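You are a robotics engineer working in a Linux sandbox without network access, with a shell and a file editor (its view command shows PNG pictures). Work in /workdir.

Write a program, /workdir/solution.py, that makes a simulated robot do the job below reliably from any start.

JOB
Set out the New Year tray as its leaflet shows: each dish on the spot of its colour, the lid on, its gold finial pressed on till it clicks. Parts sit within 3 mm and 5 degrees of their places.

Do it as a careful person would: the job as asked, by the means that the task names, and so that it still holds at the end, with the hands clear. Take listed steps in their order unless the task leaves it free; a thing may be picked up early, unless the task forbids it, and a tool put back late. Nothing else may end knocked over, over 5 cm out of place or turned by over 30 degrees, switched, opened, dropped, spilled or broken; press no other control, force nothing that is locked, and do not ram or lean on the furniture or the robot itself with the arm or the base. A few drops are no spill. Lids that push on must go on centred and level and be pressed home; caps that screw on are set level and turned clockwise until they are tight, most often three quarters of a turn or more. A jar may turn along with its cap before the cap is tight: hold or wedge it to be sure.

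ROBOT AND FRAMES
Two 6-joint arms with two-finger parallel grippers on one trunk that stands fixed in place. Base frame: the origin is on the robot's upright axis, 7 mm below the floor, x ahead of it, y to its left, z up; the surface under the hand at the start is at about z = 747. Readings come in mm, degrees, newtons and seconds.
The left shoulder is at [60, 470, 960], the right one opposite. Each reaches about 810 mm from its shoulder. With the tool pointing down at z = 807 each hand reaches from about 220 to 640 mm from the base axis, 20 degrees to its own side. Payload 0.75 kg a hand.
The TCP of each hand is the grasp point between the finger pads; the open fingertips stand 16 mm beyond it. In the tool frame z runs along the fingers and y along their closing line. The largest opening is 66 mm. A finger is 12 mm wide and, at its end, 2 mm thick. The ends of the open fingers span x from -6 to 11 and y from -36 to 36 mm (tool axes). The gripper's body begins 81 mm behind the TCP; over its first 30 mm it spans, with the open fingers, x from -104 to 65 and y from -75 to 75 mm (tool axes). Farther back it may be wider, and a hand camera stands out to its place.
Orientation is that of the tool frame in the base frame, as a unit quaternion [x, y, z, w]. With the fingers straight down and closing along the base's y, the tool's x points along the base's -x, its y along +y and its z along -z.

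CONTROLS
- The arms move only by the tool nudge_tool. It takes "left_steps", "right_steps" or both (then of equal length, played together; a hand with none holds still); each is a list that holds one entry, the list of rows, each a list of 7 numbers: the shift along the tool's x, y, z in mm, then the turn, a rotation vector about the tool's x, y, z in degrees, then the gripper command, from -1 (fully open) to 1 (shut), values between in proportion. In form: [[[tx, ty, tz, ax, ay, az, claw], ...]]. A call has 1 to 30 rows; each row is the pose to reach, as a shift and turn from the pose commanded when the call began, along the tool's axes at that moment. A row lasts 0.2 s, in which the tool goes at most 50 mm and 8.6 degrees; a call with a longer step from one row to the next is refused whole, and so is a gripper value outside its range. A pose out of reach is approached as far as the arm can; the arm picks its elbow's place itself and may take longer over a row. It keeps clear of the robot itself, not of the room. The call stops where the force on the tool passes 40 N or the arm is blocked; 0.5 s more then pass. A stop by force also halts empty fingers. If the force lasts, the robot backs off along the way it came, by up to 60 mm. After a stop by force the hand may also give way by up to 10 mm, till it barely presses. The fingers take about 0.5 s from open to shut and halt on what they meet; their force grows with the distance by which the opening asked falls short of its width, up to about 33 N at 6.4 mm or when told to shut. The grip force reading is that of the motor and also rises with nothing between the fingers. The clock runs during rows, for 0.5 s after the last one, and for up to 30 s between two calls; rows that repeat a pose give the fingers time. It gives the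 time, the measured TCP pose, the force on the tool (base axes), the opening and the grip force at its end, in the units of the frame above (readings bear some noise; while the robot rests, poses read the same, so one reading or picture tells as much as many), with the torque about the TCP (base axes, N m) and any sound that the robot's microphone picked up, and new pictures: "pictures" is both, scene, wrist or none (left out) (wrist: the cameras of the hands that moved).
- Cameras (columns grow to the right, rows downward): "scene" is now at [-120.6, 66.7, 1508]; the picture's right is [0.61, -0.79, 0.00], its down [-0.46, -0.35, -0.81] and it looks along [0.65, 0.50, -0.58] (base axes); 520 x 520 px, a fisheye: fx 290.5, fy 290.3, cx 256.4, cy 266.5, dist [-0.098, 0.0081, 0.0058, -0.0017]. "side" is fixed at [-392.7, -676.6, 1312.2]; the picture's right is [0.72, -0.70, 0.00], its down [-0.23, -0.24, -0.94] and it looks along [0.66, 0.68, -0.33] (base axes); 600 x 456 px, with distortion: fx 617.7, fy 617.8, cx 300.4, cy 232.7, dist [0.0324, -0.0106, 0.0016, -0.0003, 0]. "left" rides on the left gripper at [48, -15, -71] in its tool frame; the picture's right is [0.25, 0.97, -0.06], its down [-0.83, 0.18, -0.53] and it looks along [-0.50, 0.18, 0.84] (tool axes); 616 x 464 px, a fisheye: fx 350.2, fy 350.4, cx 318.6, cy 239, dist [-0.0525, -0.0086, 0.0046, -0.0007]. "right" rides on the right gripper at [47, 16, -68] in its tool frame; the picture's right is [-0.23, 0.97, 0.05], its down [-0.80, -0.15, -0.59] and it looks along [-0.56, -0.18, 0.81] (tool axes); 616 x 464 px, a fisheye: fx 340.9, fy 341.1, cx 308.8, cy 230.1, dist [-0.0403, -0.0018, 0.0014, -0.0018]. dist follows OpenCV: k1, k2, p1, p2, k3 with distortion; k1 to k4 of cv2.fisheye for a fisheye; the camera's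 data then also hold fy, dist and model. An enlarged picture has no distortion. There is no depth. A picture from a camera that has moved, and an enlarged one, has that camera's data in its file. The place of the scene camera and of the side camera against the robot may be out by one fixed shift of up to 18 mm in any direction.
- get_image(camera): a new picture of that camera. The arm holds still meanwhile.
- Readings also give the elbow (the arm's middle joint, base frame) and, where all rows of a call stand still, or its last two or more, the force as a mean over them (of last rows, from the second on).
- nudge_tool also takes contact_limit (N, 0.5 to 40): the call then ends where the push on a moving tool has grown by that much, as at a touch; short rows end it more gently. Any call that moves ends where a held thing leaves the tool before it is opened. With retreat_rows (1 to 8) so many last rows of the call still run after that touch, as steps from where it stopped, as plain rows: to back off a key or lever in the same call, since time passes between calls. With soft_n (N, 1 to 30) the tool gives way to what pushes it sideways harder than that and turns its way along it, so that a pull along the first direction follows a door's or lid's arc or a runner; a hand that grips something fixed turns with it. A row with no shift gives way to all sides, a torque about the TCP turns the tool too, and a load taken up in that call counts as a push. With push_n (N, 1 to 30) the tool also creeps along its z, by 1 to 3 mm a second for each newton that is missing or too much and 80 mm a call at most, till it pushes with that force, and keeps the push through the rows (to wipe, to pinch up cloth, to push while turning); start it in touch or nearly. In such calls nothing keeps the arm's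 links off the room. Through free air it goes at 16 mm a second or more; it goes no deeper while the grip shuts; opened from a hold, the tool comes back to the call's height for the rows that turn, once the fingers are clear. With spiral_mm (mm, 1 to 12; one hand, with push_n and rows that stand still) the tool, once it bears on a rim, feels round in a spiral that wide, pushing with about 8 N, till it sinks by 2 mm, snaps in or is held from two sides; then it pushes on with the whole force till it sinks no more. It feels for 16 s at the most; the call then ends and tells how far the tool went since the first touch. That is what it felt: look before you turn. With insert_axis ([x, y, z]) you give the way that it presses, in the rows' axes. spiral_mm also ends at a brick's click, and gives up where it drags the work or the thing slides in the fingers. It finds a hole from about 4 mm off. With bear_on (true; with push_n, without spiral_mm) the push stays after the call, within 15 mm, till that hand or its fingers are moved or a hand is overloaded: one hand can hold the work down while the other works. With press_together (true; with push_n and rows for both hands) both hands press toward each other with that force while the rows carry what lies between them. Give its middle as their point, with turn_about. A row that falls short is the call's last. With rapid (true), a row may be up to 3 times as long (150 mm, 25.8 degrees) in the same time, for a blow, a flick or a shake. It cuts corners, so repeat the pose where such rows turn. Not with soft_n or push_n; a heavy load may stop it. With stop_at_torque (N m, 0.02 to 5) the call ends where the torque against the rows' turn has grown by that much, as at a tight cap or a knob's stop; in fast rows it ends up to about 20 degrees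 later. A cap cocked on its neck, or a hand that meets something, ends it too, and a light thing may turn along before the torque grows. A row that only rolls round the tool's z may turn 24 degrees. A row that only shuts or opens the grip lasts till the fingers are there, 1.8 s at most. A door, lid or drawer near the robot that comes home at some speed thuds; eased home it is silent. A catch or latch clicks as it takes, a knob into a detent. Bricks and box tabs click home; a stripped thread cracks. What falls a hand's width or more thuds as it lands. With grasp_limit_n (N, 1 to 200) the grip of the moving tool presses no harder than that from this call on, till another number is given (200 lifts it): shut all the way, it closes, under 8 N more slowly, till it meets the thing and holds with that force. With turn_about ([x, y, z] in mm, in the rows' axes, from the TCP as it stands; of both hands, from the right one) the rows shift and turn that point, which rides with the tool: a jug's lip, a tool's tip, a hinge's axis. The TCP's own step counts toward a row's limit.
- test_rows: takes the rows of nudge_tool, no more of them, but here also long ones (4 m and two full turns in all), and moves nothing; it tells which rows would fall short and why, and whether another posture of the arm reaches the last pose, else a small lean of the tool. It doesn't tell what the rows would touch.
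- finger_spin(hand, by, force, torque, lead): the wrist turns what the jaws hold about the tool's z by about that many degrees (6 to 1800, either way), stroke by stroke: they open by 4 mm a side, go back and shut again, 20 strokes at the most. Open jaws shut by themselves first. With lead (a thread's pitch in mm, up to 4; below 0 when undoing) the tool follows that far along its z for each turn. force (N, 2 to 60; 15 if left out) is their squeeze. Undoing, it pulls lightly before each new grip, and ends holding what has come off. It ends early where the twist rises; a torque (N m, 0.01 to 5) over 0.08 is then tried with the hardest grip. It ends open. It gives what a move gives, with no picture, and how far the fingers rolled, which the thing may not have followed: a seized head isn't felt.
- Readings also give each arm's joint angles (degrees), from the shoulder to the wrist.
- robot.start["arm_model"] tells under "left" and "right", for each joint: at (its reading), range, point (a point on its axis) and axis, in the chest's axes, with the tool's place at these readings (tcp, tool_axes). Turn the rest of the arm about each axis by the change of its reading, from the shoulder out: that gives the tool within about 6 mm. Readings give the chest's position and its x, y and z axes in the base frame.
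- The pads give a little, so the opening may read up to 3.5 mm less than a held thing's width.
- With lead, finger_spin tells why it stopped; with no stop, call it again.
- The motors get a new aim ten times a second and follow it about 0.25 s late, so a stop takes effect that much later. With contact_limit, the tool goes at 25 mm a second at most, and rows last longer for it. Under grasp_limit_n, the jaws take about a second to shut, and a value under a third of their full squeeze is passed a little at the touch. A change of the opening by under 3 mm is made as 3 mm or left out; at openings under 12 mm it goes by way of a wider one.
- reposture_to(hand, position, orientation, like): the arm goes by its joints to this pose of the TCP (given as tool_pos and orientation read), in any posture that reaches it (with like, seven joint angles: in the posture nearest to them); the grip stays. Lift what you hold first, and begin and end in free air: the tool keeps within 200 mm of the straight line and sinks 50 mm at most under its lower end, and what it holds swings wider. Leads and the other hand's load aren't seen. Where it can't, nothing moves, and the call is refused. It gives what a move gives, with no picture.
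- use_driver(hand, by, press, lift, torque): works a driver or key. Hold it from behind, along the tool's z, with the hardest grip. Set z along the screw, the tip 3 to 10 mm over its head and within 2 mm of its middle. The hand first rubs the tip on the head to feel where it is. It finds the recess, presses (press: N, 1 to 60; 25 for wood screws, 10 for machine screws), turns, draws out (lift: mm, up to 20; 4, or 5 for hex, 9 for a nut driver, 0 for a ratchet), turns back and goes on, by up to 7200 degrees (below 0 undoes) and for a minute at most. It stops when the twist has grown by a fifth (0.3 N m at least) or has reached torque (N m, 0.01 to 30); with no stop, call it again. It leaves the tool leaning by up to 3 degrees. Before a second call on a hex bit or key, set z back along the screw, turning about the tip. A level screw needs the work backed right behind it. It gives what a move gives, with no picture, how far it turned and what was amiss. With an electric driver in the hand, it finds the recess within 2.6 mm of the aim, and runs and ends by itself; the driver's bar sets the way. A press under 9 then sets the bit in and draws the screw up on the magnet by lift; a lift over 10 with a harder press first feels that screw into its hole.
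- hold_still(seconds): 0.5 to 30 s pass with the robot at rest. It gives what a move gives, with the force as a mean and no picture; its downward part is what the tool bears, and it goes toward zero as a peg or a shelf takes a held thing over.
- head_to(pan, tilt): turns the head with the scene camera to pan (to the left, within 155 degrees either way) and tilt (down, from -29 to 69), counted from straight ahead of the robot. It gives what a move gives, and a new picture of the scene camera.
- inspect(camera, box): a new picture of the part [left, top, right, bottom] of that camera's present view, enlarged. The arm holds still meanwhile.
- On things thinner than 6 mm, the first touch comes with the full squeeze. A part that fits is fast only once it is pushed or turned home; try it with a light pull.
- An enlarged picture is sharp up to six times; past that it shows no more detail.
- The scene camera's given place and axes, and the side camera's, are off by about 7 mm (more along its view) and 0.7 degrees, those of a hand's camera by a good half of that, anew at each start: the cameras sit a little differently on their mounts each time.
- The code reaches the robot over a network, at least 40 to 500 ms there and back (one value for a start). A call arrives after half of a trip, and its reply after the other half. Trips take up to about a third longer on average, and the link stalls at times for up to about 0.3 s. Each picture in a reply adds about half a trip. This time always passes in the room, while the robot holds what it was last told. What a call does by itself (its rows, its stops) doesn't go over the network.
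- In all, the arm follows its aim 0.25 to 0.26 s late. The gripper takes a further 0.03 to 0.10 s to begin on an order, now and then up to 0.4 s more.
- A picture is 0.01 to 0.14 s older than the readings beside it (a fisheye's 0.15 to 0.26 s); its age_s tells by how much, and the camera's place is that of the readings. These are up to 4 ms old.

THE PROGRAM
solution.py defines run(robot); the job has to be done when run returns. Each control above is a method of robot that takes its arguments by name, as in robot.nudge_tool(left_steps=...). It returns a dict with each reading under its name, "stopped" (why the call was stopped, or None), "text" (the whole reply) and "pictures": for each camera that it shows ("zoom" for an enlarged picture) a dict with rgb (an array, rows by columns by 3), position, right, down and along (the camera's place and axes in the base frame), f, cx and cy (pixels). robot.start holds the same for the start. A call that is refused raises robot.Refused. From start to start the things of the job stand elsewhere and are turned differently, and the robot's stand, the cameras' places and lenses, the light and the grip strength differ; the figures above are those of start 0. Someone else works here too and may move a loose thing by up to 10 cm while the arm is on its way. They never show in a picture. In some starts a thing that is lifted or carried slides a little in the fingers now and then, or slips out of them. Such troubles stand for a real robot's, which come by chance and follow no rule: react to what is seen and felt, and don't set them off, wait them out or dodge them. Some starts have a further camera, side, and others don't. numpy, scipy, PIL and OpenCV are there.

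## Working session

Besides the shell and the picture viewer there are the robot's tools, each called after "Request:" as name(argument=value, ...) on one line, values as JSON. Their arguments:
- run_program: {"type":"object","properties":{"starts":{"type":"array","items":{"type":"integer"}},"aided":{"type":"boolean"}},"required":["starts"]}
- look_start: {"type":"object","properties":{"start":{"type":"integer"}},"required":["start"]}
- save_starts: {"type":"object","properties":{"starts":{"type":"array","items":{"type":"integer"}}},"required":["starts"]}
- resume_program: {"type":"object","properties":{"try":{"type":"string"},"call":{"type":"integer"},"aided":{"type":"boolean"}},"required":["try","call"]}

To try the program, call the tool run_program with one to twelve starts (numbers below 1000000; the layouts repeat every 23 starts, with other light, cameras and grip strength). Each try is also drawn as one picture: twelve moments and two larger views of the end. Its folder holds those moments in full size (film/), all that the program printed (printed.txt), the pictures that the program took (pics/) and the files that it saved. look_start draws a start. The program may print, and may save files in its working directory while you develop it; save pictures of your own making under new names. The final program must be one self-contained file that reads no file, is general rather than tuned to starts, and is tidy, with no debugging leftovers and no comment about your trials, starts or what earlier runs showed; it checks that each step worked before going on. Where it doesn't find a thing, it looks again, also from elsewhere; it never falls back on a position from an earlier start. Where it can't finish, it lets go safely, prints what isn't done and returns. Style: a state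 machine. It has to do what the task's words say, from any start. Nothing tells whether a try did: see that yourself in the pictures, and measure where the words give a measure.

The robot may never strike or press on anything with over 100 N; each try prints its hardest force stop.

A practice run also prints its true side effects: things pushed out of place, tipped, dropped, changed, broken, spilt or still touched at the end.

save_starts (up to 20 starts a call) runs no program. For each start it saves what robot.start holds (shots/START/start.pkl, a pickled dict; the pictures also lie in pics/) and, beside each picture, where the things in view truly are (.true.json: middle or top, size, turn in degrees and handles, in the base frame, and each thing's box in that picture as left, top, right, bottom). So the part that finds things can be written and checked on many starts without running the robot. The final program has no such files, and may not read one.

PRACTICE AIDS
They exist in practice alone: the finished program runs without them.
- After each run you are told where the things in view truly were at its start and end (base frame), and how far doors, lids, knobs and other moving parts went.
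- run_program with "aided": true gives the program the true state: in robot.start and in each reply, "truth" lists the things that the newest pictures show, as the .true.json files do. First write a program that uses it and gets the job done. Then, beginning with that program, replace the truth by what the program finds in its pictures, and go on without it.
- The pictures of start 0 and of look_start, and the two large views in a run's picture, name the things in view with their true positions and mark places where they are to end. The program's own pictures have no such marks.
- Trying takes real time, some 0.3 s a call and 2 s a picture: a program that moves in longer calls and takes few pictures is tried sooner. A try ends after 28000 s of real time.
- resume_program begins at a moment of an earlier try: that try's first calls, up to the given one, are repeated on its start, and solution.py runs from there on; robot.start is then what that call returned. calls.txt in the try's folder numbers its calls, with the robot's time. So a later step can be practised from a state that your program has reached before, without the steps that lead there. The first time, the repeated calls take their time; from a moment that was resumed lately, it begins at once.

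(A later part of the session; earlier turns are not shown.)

```bash
cd /workdir; cat > /tmp/a.py <<'E'
import pickle, json, numpy as np, cv2, glob
ims=[]
for s in range(28):
    d=pickle.load(open(f'shots/{s}/start.pkl','rb'))
    T={}
    th=[]
    for f in glob.glob(f'shots/{s}/pics/*.true.json'):
        for t in json.load(open(f))['things']:
            T[(t['name'],tuple(t['centre']))]=t
    print(s, list(d['pictures']), d['left_tool_pos'], d['right_tool_pos'], d['head pan, tilt'], d['pictures']['scene']['position'], d['pictures']['scene']['rgb'].shape,d['pictures']['left']['rgb'].shape)
    for k,t in sorted(T.items()):
        if s<6 or 'dish' not in k[0]: print('    ',t['name'],t['centre'],t['size'],t['yaw'],t['tilt'],t['foot_top_z'])
    ims.append(d['pictures']['scene']['rgb'][150:490,100:480])
rows=[np.hstack(ims[i:i+4]) for i in range(0,12,4)]
cv2.imwrite('/tmp/m1.png',np.vstack(rows)[...,::-1])
rows=[np.hstack(ims[i:i+4]) for i in range(12,24,4)]
cv2.imwrite('/tmp/m2.png',np.vstack(rows)[...,::-1])
E
python3 /tmp/a.py
```

```text
0 ['scene', 'right', 'left', 'side'] [336.1, 366.3, 1028.1] [351.8, -27.0, 1011.5] [37.6, 35.5] [-120.6   66.7 1508. ] (520, 520, 3) (464, 616, 3)
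     candy cup [489.0, 45.0, 777.0] [60.0, 60.0, 36.0] -113.0 0 [759.0, 795.0]
     green pea dish [386.0, 27.0, 777.0] [67.0, 74.0, 36.0] -107.0 0 [759.0, 795.0]
     green pea dish [487.0, -76.0, 777.0] [67.0, 74.0, 36.0] -132.0 0 [759.0, 795.0]
     lid finial [299.0, 355.0, 774.0] [31.0, 31.0, 30.0] 112.0 0 [759.0, 790.0]
     new year tray [467.0, 334.0, 771.0] [226.0, 226.0, 23.0] -75.0 0 [759.0, 782.0]
     new year tray board [451.0, 288.0, 753.0] [760.0, 340.0, 12.0] -84.0 0 [747.0, 759.0]
     new year tray leaflet [741.0, 406.0, 880.0] [420.0, 193.0, 265.0] -81.0 0 [747.0, 1013.0]
     peanut roll dish [563.0, 41.0, 777.0] [67.0, 74.0, 36.0] 85.0 0 [759.0, 795.0]
     peanut roll dish [570.0, 170.0, 777.0] [67.0, 74.0, 36.0] -151.0 0 [759.0, 795.0]
     roast peanut dish [369.0, 130.0, 777.0] [67.0, 74.0, 36.0] 4.0 0 [759.0, 795.0]
     roast peanut dish [383.0, -66.0, 777.0] [67.0, 74.0, 36.0] 148.0 0 [759.0, 795.0]
     sesame ball dish [472.0, 141.0, 777.0] [67.0, 74.0, 36.0] -40.0 0 [759.0, 795.0]
     sesame ball dish [634.0, -42.0, 777.0] [67.0, 74.0, 36.0] 157.0 0 [759.0, 795.0]
     window lid [409.0, 628.0, 789.0] [226.0, 226.0, 60.0] 156.0 0 [759.0, 819.0]
1 ['scene', 'right', 'left', 'side'] [310.3, 169.8, 1093.4] [339.6, -91.7, 1042.0] [16.9, 42.4] [-108.8   29.9 1495.2] (520, 520, 3) (464, 616, 3)
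     candy cup [450.0, -99.0, 773.0] [59.0, 59.0, 35.0] 152.0 0 [756.0, 791.0]
     green pea dish [346.0, -96.0, 773.0] [66.0, 73.0, 35.0] -4.0 0 [756.0, 791.0]
     green pea dish [473.0, -24.0, 773.0] [66.0, 73.0, 35.0] 31.0 0 [756.0, 791.0]
     lid finial [307.0, 365.0, 771.0] [31.0, 31.0, 30.0] -75.0 0 [756.0, 786.0]
     new year tray [471.0, 164.0, 767.0] [222.0, 222.0, 23.0] -80.0 0 [756.0, 779.0]
     new year tray board [464.0, 151.0, 750.0] [760.0, 340.0, 12.0] -92.0 0 [744.0, 756.0]
     peanut roll dish [342.0, -16.0, 773.0] [66.0, 73.0, 35.0] 72.0 0 [756.0, 791.0]
     peanut roll dish [562.0, -25.0, 773.0] [66.0, 73.0, 35.0] 39.0 0 [756.0, 791.0]
     roast peanut dish [310.0, -221.0, 773.0] [66.0, 73.0, 35.0] 2.0 0 [756.0, 791.0]
     roast peanut dish [549.0, -117.0, 773.0] [66.0, 73.0, 35.0] 134.0 0 [756.0, 791.0]
     sesame ball dish [415.0, -222.0, 773.0] [66.0, 73.0, 35.0] 146.0 0 [756.0, 791.0]
     sesame ball dish [563.0, -209.0, 773.0] [66.0, 73.0, 35.0] -79.0 0 [756.0, 791.0]
     window lid [478.0, 417.0, 785.0] [222.0, 222.0, 59.0] -164.0 0 [756.0, 815.0]
2 ['scene', 'right', 'left', 'side'] [368.8, 194.9, 1016.9] [310.7, -167.2, 1067.2] [4.8, 43.2] [-105.6    8.6 1493.8] (520, 520, 3) (464, 616, 3)
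     candy cup [421.0, -116.0, 772.0] [59.0, 59.0, 35.0] 129.0 0 [754.0, 789.0]
     green pea dish [334.0, -115.0, 772.0] [66.0, 73.0, 35.0] -48.0 0 [754.0, 789.0]
     green pea dish [549.0, -122.0, 772.0] [66.0, 73.0, 35.0] 175.0 0 [754.0, 789.0]
     lid finial [285.0, 317.0, 769.0] [31.0, 31.0, 30.0] -124.0 0 [754.0, 784.0]
     new year tray [481.0, 162.0, 766.0] [222.0, 222.0, 23.0] -106.0 0 [754.0, 777.0]
     new year tray board [449.0, 150.0, 748.0] [760.0, 340.0, 12.0] -92.0 0 [742.0, 754.0]
     new year tray leaflet [750.0, 169.0, 875.0] [420.0, 193.0, 265.0] -97.0 0 [742.0, 1008.0]
     peanut roll dish [293.0, 14.0, 772.0] [66.0, 73.0, 35.0] 86.0 0 [754.0, 789.0]
     peanut roll dish [530.0, -3.0, 772.0] [66.0, 73.0, 35.0] 106.0 0 [754.0, 789.0]
     roast peanut dish [343.0, -196.0, 772.0] [66.0, 73.0, 35.0] -148.0 0 [754.0, 789.0]
     roast peanut dish [441.0, -25.0, 772.0] [66.0, 73.0, 35.0] -1.0 0 [754.0, 789.0]
     sesame ball dish [436.0, -228.0, 772.0] [66.0, 73.0, 35.0] 8.0 0 [754.0, 789.0]
     sesame ball dish [595.0, -202.0, 772.0] [66.0, 73.0, 35.0] 152.0 0 [754.0, 789.0]
     window lid [428.0, 458.0, 784.0] [222.0, 222.0, 59.0] 63.0 0 [754.0, 813.0]
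3 ['scene', 'right', 'left', 'side'] [313.2, 469.2, 1077.3] [352.1, 4.6, 952.8] [-2.0, 34.1] [ -96.9   -3.7 1510.6] (520, 520, 3) (464, 616, 3)
     candy cup [423.0, 116.0, 762.0] [56.0, 56.0, 33.0] 12.0 0 [745.0, 778.0]
     green pea dish [453.0, 3.0, 762.0] [63.0, 69.0, 33.0] 76.0 0 [745.0, 778.0]
     green pea dish [559.0, -19.0, 762.0] [63.0, 69.0, 33.0] 15.0 0 [745.0, 778.0]
     lid finial [244.0, 445.0, 759.0] [29.0, 29.0, 28.0] -94.0 0 [745.0, 773.0]
     new year tray [447.0, 362.0, 756.0] [212.0, 212.0, 22.0] -84.0 0 [745.0, 766.0]
     new year tray board [418.0, 333.0, 739.0] [760.0, 340.0, 12.0] -85.0 0 [733.0, 745.0]
     peanut roll dish [260.0, 336.0, 762.0] [63.0, 69.0, 33.0] -16.0 0 [745.0, 778.0]
     peanut roll dish [546.0, 171.0, 762.0] [63.0, 69.0, 33.0] 150.0 0 [745.0, 778.0]
     roast peanut dish [296.0, -22.0, 762.0] [63.0, 69.0, 33.0] -79.0 0 [745.0, 778.0]
     roast peanut dish [311.0, 99.0, 762.0] [63.0, 69.0, 33.0] 69.0 0 [745.0, 778.0]
     sesame ball dish [280.0, 231.0, 762.0] [63.0, 69.0, 33.0] -23.0 0 [745.0, 778.0]
     sesame ball dish [541.0, 81.0, 762.0] [63.0, 69.0, 33.0] 111.0 0 [745.0, 778.0]
     window lid [365.0, 686.0, 773.0] [212.0, 212.0, 56.0] -61.0 0 [745.0, 801.0]
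4 ['scene', 'right', 'left', 'side'] [364.2, 203.8, 1048.6] [272.0, -95.1, 1084.1] [15.5, 44.4] [-110.1   26.8 1491.6] (520, 520, 3) (464, 616, 3)
     candy cup [485.0, -68.0, 771.0] [59.0, 59.0, 35.0] -168.0 0 [754.0, 789.0]
     green pea dish [465.0, 62.0, 771.0] [66.0, 72.0, 35.0] -58.0 0 [754.0, 789.0]
     green pea dish [589.0, -68.0, 771.0] [66.0, 72.0, 35.0] -105.0 0 [754.0, 789.0]
     lid finial [354.0, 346.0, 769.0] [31.0, 31.0, 30.0] 179.0 0 [754.0, 783.0]
     new year tray [510.0, 216.0, 765.0] [220.0, 220.0, 22.0] -82.0 0 [754.0, 776.0]
     new year tray board [479.0, 204.0, 748.0] [760.0, 340.0, 12.0] -90.0 0 [742.0, 754.0]
     peanut roll dish [382.0, 37.0, 771.0] [66.0, 72.0, 35.0] 29.0 0 [754.0, 789.0]
     peanut roll dish [571.0, 29.0, 771.0] [66.0, 72.0, 35.0] -155.0 0 [754.0, 789.0]
     roast peanut dish [427.0, -164.0, 771.0] [66.0, 72.0, 35.0] 125.0 0 [754.0, 789.0]
     roast peanut dish [601.0, -167.0, 771.0] [66.0, 72.0, 35.0] -34.0 0 [754.0, 789.0]
     sesame ball dish [332.0, -131.0, 771.0] [66.0, 72.0, 35.0] 165.0 0 [754.0, 789.0]
     sesame ball dish [373.0, -57.0, 771.0] [66.0, 72.0, 35.0] -44.0 0 [754.0, 789.0]
     window lid [509.0, 485.0, 783.0] [220.0, 220.0, 58.0] 169.0 0 [754.0, 812.0]
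5 ['scene', 'right', 'left', 'side'] [366.3, 313.7, 1090.7] [351.1, -27.6, 1000.7] [2.0, 55.1] [-120.1    3.1 1474. ] (520, 520, 3) (464, 616, 3)
     candy cup [450.0, 29.0, 771.0] [57.0, 57.0, 34.0] -54.0 0 [754.0, 788.0]
     green pea dish [323.0, -76.0, 771.0] [64.0, 70.0, 34.0] -150.0 0 [754.0, 788.0]
     green pea dish [444.0, 119.0, 771.0] [64.0, 70.0, 34.0] -19.0 0 [754.0, 788.0]
     lid finial [345.0, 538.0, 768.0] [30.0, 30.0, 29.0] -37.0 0 [754.0, 783.0]
     new year tray [477.0, 299.0, 765.0] [214.0, 214.0, 22.0] -10.0 0 [754.0, 776.0]
     new year tray board [469.0, 291.0, 748.0] [760.0, 340.0, 12.0] -94.0 0 [742.0, 754.0]
     peanut roll dish [353.0, 159.0, 771.0] [64.0, 70.0, 34.0] 43.0 0 [754.0, 788.0]
     peanut roll dish [483.0, -73.0, 771.0] [64.0, 70.0, 34.0] -13.0 0 [754.0, 788.0]
     roast peanut dish [549.0, 55.0, 771.0] [64.0, 70.0, 34.0] 92.0 0 [754.0, 788.0]
     roast peanut dish [596.0, -63.0, 771.0] [64.0, 70.0, 34.0] -18.0 0 [754.0, 788.0]
     sesame ball dish [361.0, 30.0, 771.0] [64.0, 70.0, 34.0] 38.0 0 [754.0, 788.0]
     sesame ball dish [565.0, 155.0, 771.0] [64.0, 70.0, 34.0] 71.0 0 [754.0, 788.0]
     window lid [527.0, 529.0, 782.0] [214.0, 214.0, 56.0] -96.0 0 [754.0, 810.0]
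6 ['scene', 'right', 'left', 'side'] [370.2, 193.0, 984.4] [264.1, -115.0, 1072.7] [-6.8, 30.8] [ -95.1  -13.2 1517.1] (520, 520, 3) (464, 616, 3)
     candy cup [534.0, -36.0, 765.0] [59.0, 59.0, 35.0] -137.0 0 [748.0, 783.0]
     lid finial [410.0, 440.0, 763.0] [31.0, 31.0, 30.0] 174.0 0 [748.0, 777.0]
     new year tray [548.0, 189.0, 759.0] [221.0, 221.0, 23.0] -96.0 0 [748.0, 770.0]
     new year tray board [530.0, 166.0, 742.0] [760.0, 340.0, 12.0] -97.0 0 [736.0, 748.0]
     window lid [571.0, 440.0, 777.0] [221.0, 221.0, 58.0] -83.0 0 [748.0, 806.0]
7 ['scene', 'right', 'left', 'side'] [357.9, 214.9, 1001.1] [282.5, -55.8, 1056.0] [-5.7, 37.7] [-100.3  -10.7 1503.8] (520, 520, 3) (464, 616, 3)
     candy cup [440.0, -21.0, 777.0] [60.0, 60.0, 35.0] -36.0 0 [760.0, 795.0]
     lid finial [340.0, 342.0, 775.0] [31.0, 31.0, 30.0] 175.0 0 [760.0, 790.0]
     new year tray [486.0, 277.0, 771.0] [225.0, 225.0, 23.0] -82.0 0 [760.0, 783.0]
     new year tray board [463.0, 235.0, 754.0] [760.0, 340.0, 12.0] -92.0 0 [748.0, 760.0]
     new year tray leaflet [762.0, 264.0, 880.0] [420.0, 193.0, 265.0] -88.0 0 [748.0, 1013.0]
     window lid [499.0, 516.0, 789.0] [225.0, 225.0, 59.0] -111.0 0 [760.0, 819.0]
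8 ['scene', 'right', 'left', 'side'] [417.6, 351.8, 978.7] [346.6, -62.0, 1003.5] [-1.8, 43.7] [-105.8   -3.2 1492.7] (520, 520, 3) (464, 616, 3)
     candy cup [502.0, -85.0, 761.0] [58.0, 58.0, 34.0] 65.0 0 [744.0, 778.0]
     lid finial [387.0, 399.0, 759.0] [30.0, 30.0, 29.0] -69.0 0 [745.0, 773.0]
     new year tray [525.0, 200.0, 755.0] [216.0, 216.0, 22.0] -78.0 0 [744.0, 766.0]
     new year tray board [523.0, 171.0, 738.0] [760.0, 340.0, 12.0] -93.0 0 [732.0, 744.0]
     window lid [556.0, 493.0, 773.0] [216.0, 216.0, 57.0] 162.0 0 [745.0, 801.0]
9 ['scene', 'right', 'left', 'side'] [270.8, 101.5, 1067.5] [270.5, -99.8, 1063.6] [9.8, 59.1] [-127.    13.8 1468.2] (520, 520, 3) (464, 616, 3)
     candy cup [498.0, -91.0, 776.0] [56.0, 56.0, 33.0] -177.0 0 [760.0, 793.0]
     lid finial [394.0, 215.0, 774.0] [29.0, 29.0, 28.0] -62.0 0 [760.0, 788.0]
     new year tray [532.0, 191.0, 770.0] [209.0, 209.0, 21.0] -103.0 0 [760.0, 781.0]
     new year tray board [519.0, 162.0, 754.0] [760.0, 340.0, 12.0] -90.0 0 [748.0, 760.0]
     window lid [529.0, 478.0, 787.0] [209.0, 209.0, 55.0] 180.0 0 [760.0, 815.0]
10 ['scene', 'right', 'left', 'side'] [330.5, 124.4, 1041.3] [267.6, -106.8, 1072.7] [9.7, 68.8] [-142.6   11.1 1455.8] (520, 520, 3) (464, 616, 3)
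     candy cup [571.0, -67.0, 773.0] [60.0, 60.0, 35.0] 151.0 0 [756.0, 791.0]
     lid finial [427.0, 409.0, 771.0] [31.0, 31.0, 30.0] -163.0 0 [756.0, 786.0]
     new year tray [562.0, 196.0, 767.0] [223.0, 223.0, 23.0] -83.0 0 [756.0, 778.0]
     new year tray board [531.0, 175.0, 750.0] [760.0, 340.0, 12.0] -92.0 0 [744.0, 756.0]
     window lid [580.0, 450.0, 785.0] [223.0, 223.0, 59.0] 25.0 0 [756.0, 815.0]
11 ['scene', 'right', 'left', 'side'] [264.0, 118.6, 1089.8] [335.3, -108.5, 1032.2] [4.1, 59.2] [-126.2    5.9 1468. ] (520, 520, 3) (464, 616, 3)
     candy cup [432.0, -43.0, 774.0] [58.0, 58.0, 34.0] 17.0 0 [757.0, 791.0]
     lid finial [294.0, 319.0, 772.0] [30.0, 30.0, 29.0] 96.0 0 [757.0, 786.0]
     new year tray [467.0, 202.0, 768.0] [216.0, 216.0, 22.0] -73.0 0 [757.0, 779.0]
     new year tray board [448.0, 166.0, 751.0] [760.0, 340.0, 12.0] -89.0 0 [745.0, 757.0]
     window lid [454.0, 496.0, 786.0] [216.0, 216.0, 57.0] -120.0 0 [757.0, 814.0]
12 ['scene', 'right', 'left', 'side'] [301.6, 184.2, 1081.7] [285.6, -33.8, 1074.4] [22.6, 44.7] [-114.5   38.5 1491.1] (520, 520, 3) (464, 616, 3)
     candy cup [442.0, 51.0, 761.0] [61.0, 61.0, 36.0] -97.0 0 [743.0, 779.0]
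     lid finial [319.0, 252.0, 759.0] [32.0, 32.0, 31.0] 38.0 0 [743.0, 774.0]
     new year tray [478.0, 296.0, 755.0] [230.0, 230.0, 23.0] -94.0 0 [743.0, 767.0]
     new year tray board [468.0, 280.0, 737.0] [760.0, 340.0, 12.0] -93.0 0 [731.0, 743.0]
     window lid [533.0, 654.0, 774.0] [230.0, 230.0, 61.0] -143.0 0 [743.0, 804.0]
13 ['scene', 'right', 'left', 'side'] [330.8, 122.4, 1030.4] [332.0, -117.3, 979.1] [10.8, 47.0] [-111.3   18.2 1487. ] (520, 520, 3) (464, 616, 3)
     candy cup [487.0, 0.0, 765.0] [57.0, 57.0, 34.0] 56.0 0 [748.0, 781.0]
     lid finial [356.0, 380.0, 762.0] [30.0, 30.0, 29.0] 51.0 0 [748.0, 776.0]
     new year tray [500.0, 182.0, 759.0] [213.0, 213.0, 22.0] -89.0 0 [748.0, 770.0]
     new year tray board [481.0, 148.0, 742.0] [760.0, 340.0, 12.0] -94.0 0 [736.0, 748.0]
     window lid [511.0, 503.0, 776.0] [213.0, 213.0, 56.0] 92.0 0 [748.0, 804.0]
14 ['scene', 'right', 'left', 'side'] [354.4, 318.3, 1040.0] [348.8, -42.2, 986.2] [25.6, 54.3] [-127.4   38.1 1475.4] (520, 520, 3) (464, 616, 3)
     candy cup [442.0, 38.0, 759.0] [55.0, 55.0, 33.0] -33.0 0 [743.0, 776.0]
     lid finial [327.0, 550.0, 757.0] [29.0, 29.0, 28.0] 2.0 0 [743.0, 771.0]
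     new year tray [466.0, 280.0, 754.0] [208.0, 208.0, 21.0] -92.0 0 [743.0, 764.0]
     new year tray board [446.0, 276.0, 737.0] [760.0, 340.0, 12.0] -94.0 0 [731.0, 743.0]
     new year tray leaflet [738.0, 245.0, 864.0] [420.0, 193.0, 265.0] -96.0 0 [731.0, 996.0]
     window lid [478.0, 522.0, 771.0] [208.0, 208.0, 55.0] 60.0 0 [743.0, 798.0]
15 ['scene', 'right', 'left', 'side'] [339.7, 485.2, 1062.1] [283.2, 52.0, 957.4] [17.5, 35.2] [-102.7   32.9 1508.4] (520, 520, 3) (464, 616, 3)
     candy cup [462.0, -16.0, 772.0] [59.0, 59.0, 35.0] -160.0 0 [754.0, 789.0]
     lid finial [343.0, 360.0, 769.0] [31.0, 31.0, 30.0] 77.0 0 [754.0, 784.0]
     new year tray [475.0, 324.0, 766.0] [221.0, 221.0, 22.0] -83.0 0 [754.0, 777.0]
     new year tray board [467.0, 296.0, 748.0] [760.0, 340.0, 12.0] -90.0 0 [742.0, 754.0]
     window lid [460.0, 641.0, 783.0] [221.0, 221.0, 58.0] -116.0 0 [754.0, 813.0]
16 ['scene', 'right', 'left', 'side'] [260.2, 125.9, 1069.3] [338.4, -95.5, 1006.0] [21.3, 68.8] [-146.1   23.7 1455.8] (520, 520, 3) (464, 616, 3)
     candy cup [308.0, 240.0, 763.0] [53.0, 53.0, 31.0] -121.0 0 [747.0, 778.0]
     lid finial [457.0, 421.0, 760.0] [28.0, 28.0, 27.0] -133.0 0 [747.0, 774.0]
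     new year tray [483.0, 220.0, 757.0] [200.0, 200.0, 20.0] -96.0 0 [747.0, 767.0]
     new year tray board [475.0, 215.0, 741.0] [760.0, 340.0, 12.0] -95.0 0 [735.0, 747.0]
     window lid [548.0, 551.0, 773.0] [200.0, 200.0, 53.0] -112.0 0 [747.0, 800.0]
17 ['scene', 'right', 'left', 'side'] [347.7, 231.3, 1055.6] [389.4, -145.6, 968.7] [33.6, 40.3] [-119.7   57.9 1498.8] (520, 520, 3) (464, 616, 3)
     candy cup [463.0, -6.0, 776.0] [58.0, 58.0, 34.0] 64.0 0 [759.0, 793.0]
     lid finial [314.0, 216.0, 774.0] [30.0, 30.0, 29.0] 141.0 0 [759.0, 788.0]
     new year tray [497.0, 234.0, 770.0] [218.0, 218.0, 22.0] -93.0 0 [759.0, 781.0]
     new year tray board [473.0, 233.0, 753.0] [760.0, 340.0, 12.0] -89.0 0 [747.0, 759.0]
     window lid [470.0, 530.0, 788.0] [218.0, 218.0, 57.0] 44.0 0 [759.0, 817.0]
18 ['scene', 'right', 'left', 'side'] [264.1, 118.1, 1084.1] [337.7, -100.3, 1013.3] [-13.3, 64.1] [-135.8  -16.8 1461.4] (520, 520, 3) (464, 616, 3)
     candy cup [439.0, -7.0, 763.0] [61.0, 61.0, 36.0] 98.0 0 [744.0, 781.0]
     lid finial [461.0, 381.0, 760.0] [32.0, 32.0, 31.0] -44.0 0 [744.0, 775.0]
     new year tray [472.0, 230.0, 756.0] [231.0, 231.0, 23.0] -79.0 0 [744.0, 768.0]
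     new year tray board [442.0, 219.0, 738.0] [760.0, 340.0, 12.0] -88.0 0 [732.0, 744.0]
     window lid [468.0, 534.0, 775.0] [231.0, 231.0, 61.0] 144.0 0 [744.0, 805.0]
19 ['scene', 'right', 'left', 'side'] [328.5, 127.9, 997.3] [370.5, -191.4, 995.3] [-3.6, 43.0] [-105.2   -6.4 1494.1] (520, 520, 3) (464, 616, 3)
     candy cup [535.0, -112.0, 774.0] [57.0, 57.0, 34.0] 50.0 0 [757.0, 791.0]
     lid finial [419.0, 273.0, 771.0] [30.0, 30.0, 29.0] -175.0 0 [757.0, 786.0]
     new year tray [570.0, 164.0, 768.0] [216.0, 216.0, 22.0] -98.0 0 [757.0, 779.0]
     new year tray board [547.0, 132.0, 751.0] [760.0, 340.0, 12.0] -95.0 0 [745.0, 757.0]
     window lid [574.0, 395.0, 785.0] [216.0, 216.0, 57.0] -16.0 0 [757.0, 814.0]
20 ['scene', 'right', 'left', 'side'] [344.4, 236.7, 1025.1] [266.6, -110.3, 1069.7] [-11.3, 40.4] [-104.3  -20.5 1498.8] (520, 520, 3) (464, 616, 3)
     candy cup [451.0, -28.0, 774.0] [56.0, 56.0, 33.0] 96.0 0 [757.0, 790.0]
     lid finial [397.0, 358.0, 771.0] [29.0, 29.0, 28.0] -106.0 0 [757.0, 785.0]
     new year tray [430.0, 212.0, 768.0] [211.0, 211.0, 21.0] 89.0 0 [757.0, 778.0]
     new year tray board [474.0, 214.0, 751.0] [760.0, 340.0, 12.0] -93.0 0 [745.0, 757.0]
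     window lid [560.0, 542.0, 785.0] [211.0, 211.0, 56.0] -65.0 0 [757.0, 813.0]
21 ['scene', 'right', 'left', 'side'] [325.4, 137.4, 990.1] [320.6, -147.0, 1043.0] [-3.8, 33.0] [ -96.2   -7.3 1512.7] (520, 520, 3) (464, 616, 3)
     candy cup [441.0, -69.0, 767.0] [54.0, 54.0, 32.0] 173.0 0 [751.0, 783.0]
     lid finial [606.0, 408.0, 765.0] [28.0, 28.0, 27.0] 109.0 0 [751.0, 778.0]
     new year tray [466.0, 171.0, 761.0] [201.0, 201.0, 20.0] -79.0 0 [751.0, 772.0]
     new year tray board [455.0, 179.0, 745.0] [760.0, 340.0, 12.0] -96.0 0 [739.0, 751.0]
     window lid [467.0, 518.0, 778.0] [201.0, 201.0, 53.0] 93.0 0 [751.0, 804.0]
22 ['scene', 'right', 'left', 'side'] [361.7, 207.9, 1006.0] [280.6, -62.3, 1044.5] [38.2, 36.1] [-121.6   67.1 1506.6] (520, 520, 3) (464, 616, 3)
     candy cup [495.0, -24.0, 767.0] [56.0, 56.0, 33.0] -146.0 0 [751.0, 784.0]
     lid finial [311.0, 451.0, 765.0] [29.0, 29.0, 28.0] -174.0 0 [751.0, 779.0]
     new year tray [484.0, 245.0, 762.0] [209.0, 209.0, 21.0] -86.0 0 [751.0, 772.0]
     new year tray board [466.0, 226.0, 745.0] [760.0, 340.0, 12.0] -86.0 0 [739.0, 751.0]
     window lid [479.0, 492.0, 778.0] [209.0, 209.0, 55.0] -86.0 0 [751.0, 806.0]
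23 ['scene', 'right', 'left', 'side'] [419.7, 348.7, 1034.3] [349.2, -45.9, 968.0] [36.2, 68.8] [-154.3   38.6 1455.8] (520, 520, 3) (464, 616, 3)
     candy cup [489.0, 45.0, 777.0] [60.0, 60.0, 36.0] -113.0 0 [759.0, 795.0]
     lid finial [299.0, 355.0, 774.0] [31.0, 31.0, 30.0] 112.0 0 [759.0, 790.0]
     new year tray [467.0, 334.0, 771.0] [226.0, 226.0, 23.0] -75.0 0 [759.0, 782.0]
     new year tray board [451.0, 288.0, 753.0] [760.0, 340.0, 12.0] -84.0 0 [747.0, 759.0]
     new year tray leaflet [741.0, 406.0, 880.0] [420.0, 193.0, 265.0] -81.0 0 [747.0, 1013.0]
     window lid [409.0, 628.0, 789.0] [226.0, 226.0, 60.0] 156.0 0 [759.0, 819.0]
24 ['scene', 'right', 'left', 'side'] [264.3, 116.9, 1072.9] [328.8, -125.2, 1041.1] [2.3, 41.0] [-103.     4.2 1497.7] (520, 520, 3) (464, 616, 3)
     candy cup [450.0, -99.0, 773.0] [59.0, 59.0, 35.0] 152.0 0 [756.0, 791.0]
     lid finial [307.0, 365.0, 771.0] [31.0, 31.0, 30.0] -75.0 0 [756.0, 786.0]
     new year tray [471.0, 164.0, 767.0] [222.0, 222.0, 23.0] -80.0 0 [756.0, 779.0]
     new year tray board [464.0, 151.0, 750.0] [760.0, 340.0, 12.0] -92.0 0 [744.0, 756.0]
     window lid [478.0, 417.0, 785.0] [222.0, 222.0, 59.0] -164.0 0 [756.0, 815.0]
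25 ['scene', 'right', 'left', 'side'] [268.3, 107.9, 1074.6] [319.6, -149.0, 1026.2] [16.6, 45.2] [-111.5   28.5 1490.2] (520, 520, 3) (464, 616, 3)
     candy cup [421.0, -116.0, 772.0] [59.0, 59.0, 35.0] 129.0 0 [754.0, 789.0]
     lid finial [285.0, 317.0, 769.0] [31.0, 31.0, 30.0] -124.0 0 [754.0, 784.0]
     new year tray [481.0, 162.0, 766.0] [222.0, 222.0, 23.0] -106.0 0 [754.0, 777.0]
     new year tray board [449.0, 150.0, 748.0] [760.0, 340.0, 12.0] -92.0 0 [742.0, 754.0]
     window lid [428.0, 458.0, 784.0] [222.0, 222.0, 59.0] 63.0 0 [754.0, 813.0]
26 ['scene', 'right', 'left', 'side'] [396.3, 427.7, 986.6] [409.5, -559.1, 941.4] [-1.7, 34.2] [ -96.9   -3.3 1510.4] (520, 520, 3) (464, 616, 3)
     candy cup [423.0, 116.0, 762.0] [56.0, 56.0, 33.0] 12.0 0 [745.0, 778.0]
     lid finial [244.0, 445.0, 759.0] [29.0, 29.0, 28.0] -94.0 0 [745.0, 773.0]
     new year tray [447.0, 363.0, 756.0] [212.0, 212.0, 22.0] -84.0 0 [745.0, 766.0]
     new year tray board [418.0, 334.0, 739.0] [760.0, 340.0, 12.0] -85.0 0 [733.0, 745.0]
     new year tray leaflet [726.0, 425.0, 866.0] [420.0, 193.0, 265.0] -75.0 0 [733.0, 998.0]
     window lid [365.0, 686.0, 773.0] [212.0, 212.0, 56.0] -61.0 0 [745.0, 801.0]
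27 ['scene', 'right', 'left', 'side'] [404.5, 316.3, 1031.9] [347.2, -57.4, 1008.5] [33.7, 45.9] [-124.8   54.7 1489. ] (520, 520, 3) (464, 616, 3)
     candy cup [485.0, -68.0, 771.0] [59.0, 59.0, 35.0] -168.0 0 [754.0, 789.0]
     lid finial [354.0, 346.0, 769.0] [31.0, 31.0, 30.0] 179.0 0 [754.0, 783.0]
     new year tray [510.0, 216.0, 765.0] [220.0, 220.0, 22.0] -82.0 0 [754.0, 776.0]
     new year tray board [479.0, 204.0, 748.0] [760.0, 340.0, 12.0] -90.0 0 [742.0, 754.0]
     window lid [509.0, 485.0, 783.0] [220.0, 220.0, 58.0] 169.0 0 [754.0, 812.0]
```

View /tmp/m1.png

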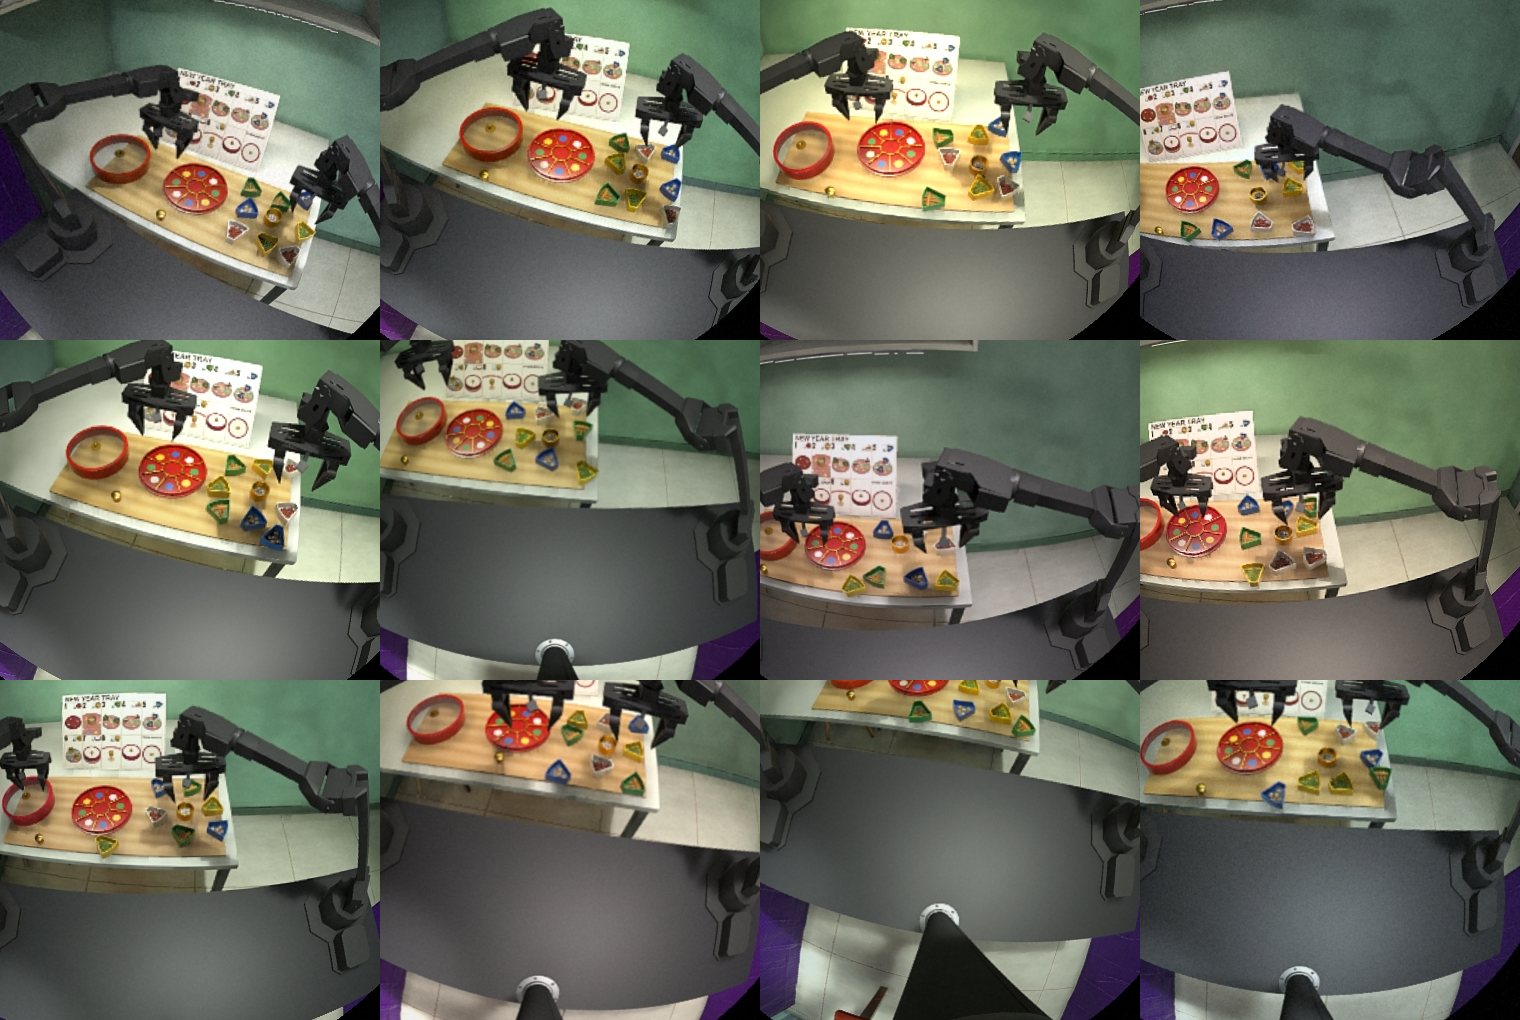

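View /tmp/m2.png

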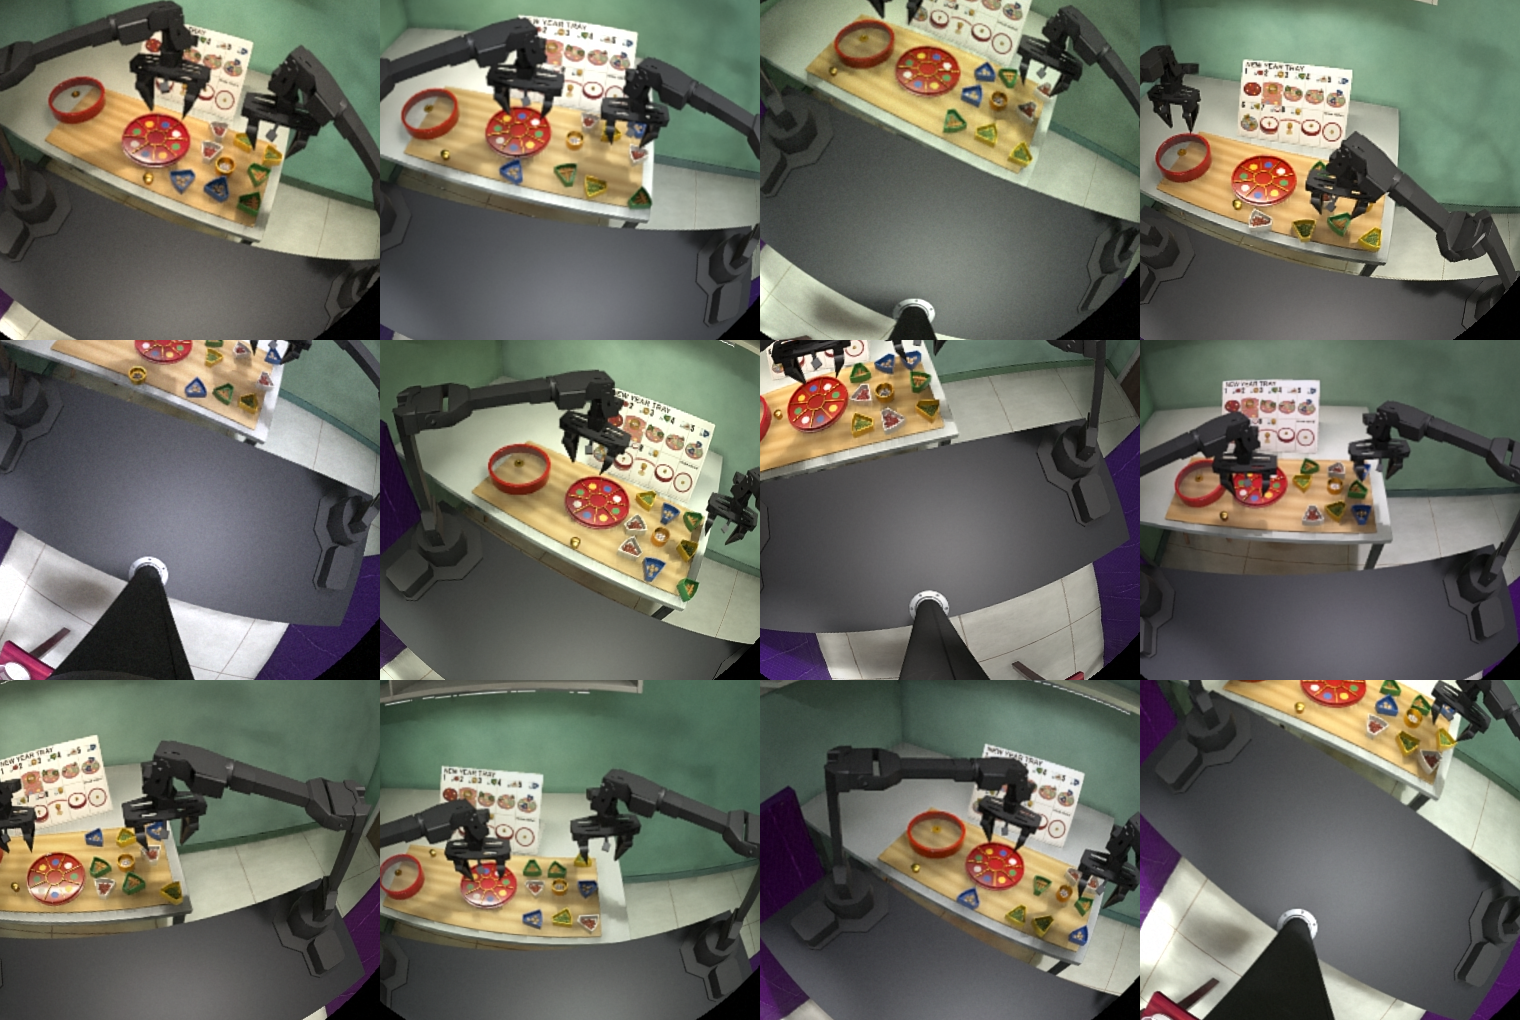

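```bash
cd /workdir; cat > solution.py <<'E'
import numpy as np, cv2, pickle
from scipy.spatial.transform import Rotation as Rot
def run(robot):
    r=robot.start
    rows=[[0,25*(i+1),0,0,0,0,-1] for i in range(12)]
    rows2=[[0,-25*(i+1),0,0,0,0,-1] for i in range(12)]
    r=robot.nudge_tool(left_steps=[rows],right_steps=[rows2])
    print(r['text'])
    r=robot.head_to(pan=22,tilt=42)
    print(r['text'])
    print(r.get('truth'))
    for t in r['truth'] if isinstance(r['truth'],list) else []:
        print(t)
    r=robot.inspect(camera='scene',box=[185,170,335,300]); print(r['text']); print({k:(v if k!='rgb' else v.shape) for k,v in r['pictures']['zoom'].items()})
    r=robot.inspect(camera='side',box=[235,120,410,260])
    r=robot.inspect(camera='scene',box=[205,265,305,355]); print({k:(v if k!='rgb' else v.shape) for k,v in r['pictures']['zoom'].items()})
    r=robot.inspect(camera='scene',box=[280,265,400,365])
    r=robot.inspect(camera='scene',box=[120,250,230,360])
    r=robot.inspect(camera='side',box=[115,195,225,295])
    r=robot.inspect(camera='side',box=[205,220,315,310])
    r=robot.inspect(camera='side',box=[300,245,440,355])
E
```

```text
(no output)
```

Request:
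run_program(starts=[0], aided=true)

```text
start 0: the program ran to its end; ended at 9 s after 10 calls; force stops 0; side effects: none; picture: runs/003_start0/film.png
truly, at the start (base frame, mm): new year tray middle [467.0, 334.0, 771.0], turned -75.0 degrees; candy cup middle [489.0, 45.0, 777.0], turned -113.0 degrees; peanut roll dish middle [563.0, 41.0, 777.0], turned 85.0 degrees; roast peanut dish middle [383.0, -66.0, 777.0], turned 148.0 degrees; sesame ball dish middle [634.0, -42.0, 777.0], turned 157.0 degrees; green pea dish middle [487.0, -76.0, 777.0], turned -132.0 degrees; peanut roll dish middle [570.0, 170.0, 777.0], turned -151.0 degrees; roast peanut dish middle [369.0, 130.0, 777.0], turned 4.0 degrees; sesame ball dish middle [472.0, 141.0, 777.0], turned -40.0 degrees; green pea dish middle [386.0, 27.0, 777.0], turned -107.0 degrees; window lid middle [409.0, 628.0, 789.0], turned 156.0 degrees; lid finial middle [299.0, 355.0, 774.0], turned 112.0 degrees; new year tray board middle [451.0, 288.0, 753.0], turned -84.0 degrees; new year tray leaflet middle [741.0, 406.0, 880.0], turned -81.0 degrees
truly, at the end (base frame, mm): new year tray middle [467.0, 334.0, 771.0], turned -75.0 degrees; candy cup middle [489.0, 45.0, 777.0], turned -113.0 degrees; peanut roll dish middle [563.0, 41.0, 777.0], turned 85.0 degrees; roast peanut dish middle [383.0, -66.0, 777.0], turned 148.0 degrees; sesame ball dish middle [634.0, -42.0, 777.0], turned 157.0 degrees; green pea dish middle [487.0, -76.0, 777.0], turned -132.0 degrees; peanut roll dish middle [570.0, 170.0, 777.0], turned -151.0 degrees; roast peanut dish middle [369.0, 130.0, 777.0], turned 4.0 degrees; sesame ball dish middle [472.0, 141.0, 777.0], turned -40.0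 degrees; green pea dish middle [386.0, 27.0, 777.0], turned -107.0 degrees; window lid middle [409.0, 628.0, 789.0], turned 156.0 degrees; lid finial middle [299.0, 355.0, 774.0], turned 112.0 degrees
ize': [226.0, 226.0, 60.0], 'yaw': 156.0, 'tilt': 0, 'foot_top_z': [759.0, 819.0]}, {'name': 'lid finial', 'centre': [299.0, 355.0, 774.0], 'size': [31.0, 31.0, 30.0], 'yaw': 112.0, 'tilt': 0, 'foot_top_z': [759.0, 790.0]}]
{'name': 'new year tray', 'centre': [467.0, 334.0, 771.0], 'size': [226.0, 226.0, 23.0], 'yaw': -75.0, 'tilt': 0, 'foot_top_z': [759.0, 782.0]}
{'name': 'candy cup', 'centre': [489.0, 45.0, 777.0], 'size': [60.0, 60.0, 36.0], 'yaw': -113.0, 'tilt': 0, 'foot_top_z': [759.0, 795.0]}
{'name': 'peanut roll dish', 'centre': [563.0, 41.0, 777.0], 'size': [67.0, 74.0, 36.0], 'yaw': 85.0, 'tilt': 0, 'foot_top_z': [759.0, 795.0]}
{'name': 'roast peanut dish', 'centre': [383.0, -66.0, 777.0], 'size': [67.0, 74.0, 36.0], 'yaw': 148.0, 'tilt': 0, 'foot_top_z': [759.0, 795.0]}
{'name': 'sesame ball dish', 'centre': [634.0, -42.0, 777.0], 'size': [67.0, 74.0, 36.0], 'yaw': 157.0, 'tilt': 0, 'foot_top_z': [759.0, 795.0]}
{'name': 'green pea dish', 'centre': [487.0, -76.0, 777.0], 'size': [67.0, 74.0, 36.0], 'yaw': -132.0, 'tilt': 0, 'foot_top_z': [759.0, 795.0]}
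{'name': 'peanut roll dish', 'centre': [570.0, 170.0, 777.0], 'size': [67.0, 74.0, 36.0], 'yaw': -151.0, 'tilt': 0, 'foot_top_z': [759.0, 795.0]}
{'name': 'roast peanut dish', 'centre': [369.0, 130.0, 777.0], 'size': [67.0, 74.0, 36.0], 'yaw': 4.0, 'tilt': 0, 'foot_top_z': [759.0, 795.0]}
{'name': 'sesame ball dish', 'centre': [472.0, 141.0, 777.0], 'size': [67.0, 74.0, 36.0], 'yaw': -40.0, 'tilt': 0, 'foot_top_z': [759.0, 795.0]}
{'name': 'green pea dish', 'centre': [386.0, 27.0, 777.0], 'size': [67.0, 74.0, 36.0], 'yaw': -107.0, 'tilt': 0, 'foot_top_z': [759.0, 795.0]}
{'name': 'window lid', 'centre': [409.0, 628.0, 789.0], 'size': [226.0, 226.0, 60.0], 'yaw': 156.0, 'tilt': 0, 'foot_top_z': [759.0, 819.0]}
{'name': 'lid finial', 'centre': [299.0, 355.0, 774.0], 'size': [31.0, 31.0, 30.0], 'yaw': 112.0, 'tilt': 0, 'foot_top_z': [759.0, 790.0]}
3.19 times; it has an f, cx and cy of its own
{'position': array([-111.5,   38.8, 1495.8]), 'right': array([ 0.3757, -0.9267,  0.    ]), 'down': array([-0.6204, -0.2515, -0.7428]), 'along': array([ 0.6884,  0.2791, -0.6695]), 'f': 927.5, 'cx': 246.6, 'cy': 372.0, 'age_s': 0.203, 'rgb': (520, 520, 3)}
{'position': array([-111.5,   38.8, 1495.8]), 'right': array([ 0.3757, -0.9267,  0.    ]), 'down': array([-0.6204, -0.2515, -0.7428]), 'along': array([ 0.6884,  0.2791, -0.6695]), 'f': 1430.4, 'cx': 267.1, 'cy': 33.1, 'age_s': 0.214, 'rgb': (520, 520, 3)}
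```

```bash
cd /workdir; ls -R runs/003_start0; cat runs/003_start0/calls.txt; cut -c1-300 runs/003_start0/printed.txt | grep -v "^{'name"
```

```text
runs/003_start0:
calls.txt
film
film.png
pics
printed.txt
solution.py

runs/003_start0/film:
00_0s.png
01_0s.png
02_0s.png
03_5s.png
04_5s.png
05_5s.png
06_5s.png
07_5s.png
08_5s.png
09_9s.png
10_9s.png
11_9s.png

runs/003_start0/pics:
000_left.json
000_left.png
000_right.json
000_right.png
000_scene.json
000_scene.png
000_side.json
000_side.png
002_scene.json
002_scene.png
003_zoom.json
003_zoom.png
004_zoom.json
004_zoom.png
005_zoom.json
005_zoom.png
006_zoom.json
006_zoom.png
007_zoom.json
007_zoom.png
008_zoom.json
008_zoom.png
009_zoom.json
009_zoom.png
010_zoom.json
010_zoom.png
1 3.2 s nudge_tool
2 4.7 s head_to
3 5.2 s inspect
4 5.7 s inspect
5 6.1 s inspect
6 6.5 s inspect
7 7.0 s inspect
8 7.4 s inspect
9 7.9 s inspect
10 8.3 s inspect
time_s: 3.2
left_tool_pos: [336.3, 665.0, 1026.0]
left_orientation: [0.001, 1.0, -0.004, -0.008]
left_force: [-2.1, -1.0, -1.6]
left_moment: [0.05, -0.03, 0.0]
left_finger_gap: 66.0
left_gripper_force: 0.0
left_joint angles: [-35.1, -3.0, 0.0, 100.0, -0.2, 84.0, -35.2]
left_elbow: [95.9, 494.9, 1263.1]
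right_tool_pos: [353.8, -325.7, 1013.9]
right_orientation: [-0.002, 1.0, -0.002, -0.01]
right_force: [1.6, 1.5, 0.9]
right_moment: [-0.02, 0.08, -0.02]
right_finger_gap: 66.0
right_gripper_force: 0.1
right_joint angles: [26.0, -4.6, 0.0, 104.2, 0.3, 81.5, 25.8]
right_elbow: [91.9, -455.0, 1263.9]
left joints allow a turn about the tool's z of: [140.0, -210.0]
right joints allow a turn about the tool's z of: [150.0, -200.0]
chest position: [-0.1, 0.1, 959.9]
chest axes: [[1.0, 0.0, 0.0], [0.0, 1.0, 0.0], [0.0, 0.0, 1.0]]
head pan, tilt: [37.6, 35.5]
time_s: 4.7
left_tool_pos: [336.7, 665.3, 1026.4]
left_orientation: [0.001, 1.0, -0.004, -0.008]
left_force: [-1.4, -1.9, -1.6]
left_moment: [0.05, -0.03, 0.0]
left_finger_gap: 66.0
left_gripper_force: 0.0
left_joint angles: [-35.1, -2.9, 0.0, 99.9, -0.2, 84.1, -35.2]
left_elbow: [95.9, 494.9, 1263.1]
right_tool_pos: [353.6, -325.8, 1013.8]
right_orientation: [-0.002, 1.0, -0.003, -0.01]
right_force: [2.6, 2.0, 0.0]
right_moment: [-0.01, 0.07, -0.04]
right_finger_gap: 66.0
right_gripper_force: 0.0
right_joint angles: [26.0, -4.6, 0.0, 104.3, 0.3, 81.5, 25.7]
right_elbow: [91.9, -455.0, 1263.9]
chest position: [-0.1, 0.1, 959.9]
chest axes: [[1.0, 0.0, 0.0], [0.0, 1.0, 0.0], [0.0, 0.0, 1.0]]
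head pan, tilt: [22.1, 42.0]
[{'name': 'new year tray', 'centre': [467.0, 334.0, 771.0], 'size': [226.0, 226.0, 23.0], 'yaw': -75.0, 'tilt': 0, 'foot_top_z': [759.0, 782.0]}, {'name': 'candy cup', 'centre': [489.0, 45.0, 777.0], 'size': [60.0, 60.0, 36.0], 'yaw': -113.0, 'tilt': 0, 'foot_top_z': [759.0, 795.0]}, {'name': 'peanu
3.19 times; it has an f, cx and cy of its own
{'position': array([-111.5,   38.8, 1495.8]), 'right': array([ 0.3757, -0.9267,  0.    ]), 'down': array([-0.6204, -0.2515, -0.7428]), 'along': array([ 0.6884,  0.2791, -0.6695]), 'f': 927.5, 'cx': 246.6, 'cy': 372.0, 'age_s': 0.203, 'rgb': (520, 520, 3)}
{'position': array([-111.5,   38.8, 1495.8]), 'right': array([ 0.3757, -0.9267,  0.    ]), 'down': array([-0.6204, -0.2515, -0.7428]), 'along': array([ 0.6884,  0.2791, -0.6695]), 'f': 1430.4, 'cx': 267.1, 'cy': 33.1, 'age_s': 0.214, 'rgb': (520, 520, 3)}
```

View /workdir/runs/003_start0/film.png

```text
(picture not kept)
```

```bash
cd /workdir; mkdir -p tools; cat > tools/mont.py <<'E'
import sys, cv2, numpy as np
def mont(files,out,cols=3,w=None):
    ims=[cv2.imread(f) if isinstance(f,str) else f for f in files]
    if w: ims=[cv2.resize(i,(w,int(i.shape[0]*w/i.shape[1])),interpolation=cv2.INTER_AREA if w<i.shape[1] else cv2.INTER_CUBIC) for i in ims]
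    H=max(i.shape[0] for i in ims);W=max(i.shape[1] for i in ims)
    n=len(ims);rows=(n+cols-1)//cols
    M=np.zeros((rows*H,min(cols,n)*W,3),np.uint8)
    for k,i in enumerate(ims):
        i=i.copy()
        if isinstance(files[k],str): cv2.putText(i,files[k].split('/')[-1][:-4],(3,12),0,0.45,(0,255,255),1)
        M[(k//cols)*H:(k//cols)*H+i.shape[0],(k%cols)*W:(k%cols)*W+i.shape[1]]=i
    cv2.imwrite(out,M)
if __name__=='__main__':
    mont(sys.argv[4:],sys.argv[1],int(sys.argv[2]),int(sys.argv[3]) or None)
E
cd runs/003_start0/pics; python3 /workdir/tools/mont.py /tmp/m1.png 2 850 003_zoom.png 004_zoom.png;  python3 /workdir/tools/mont.py /tmp/m2.png 3 0 00[5-9]_zoom.png 010_zoom.png
```

```text
(no output)
```

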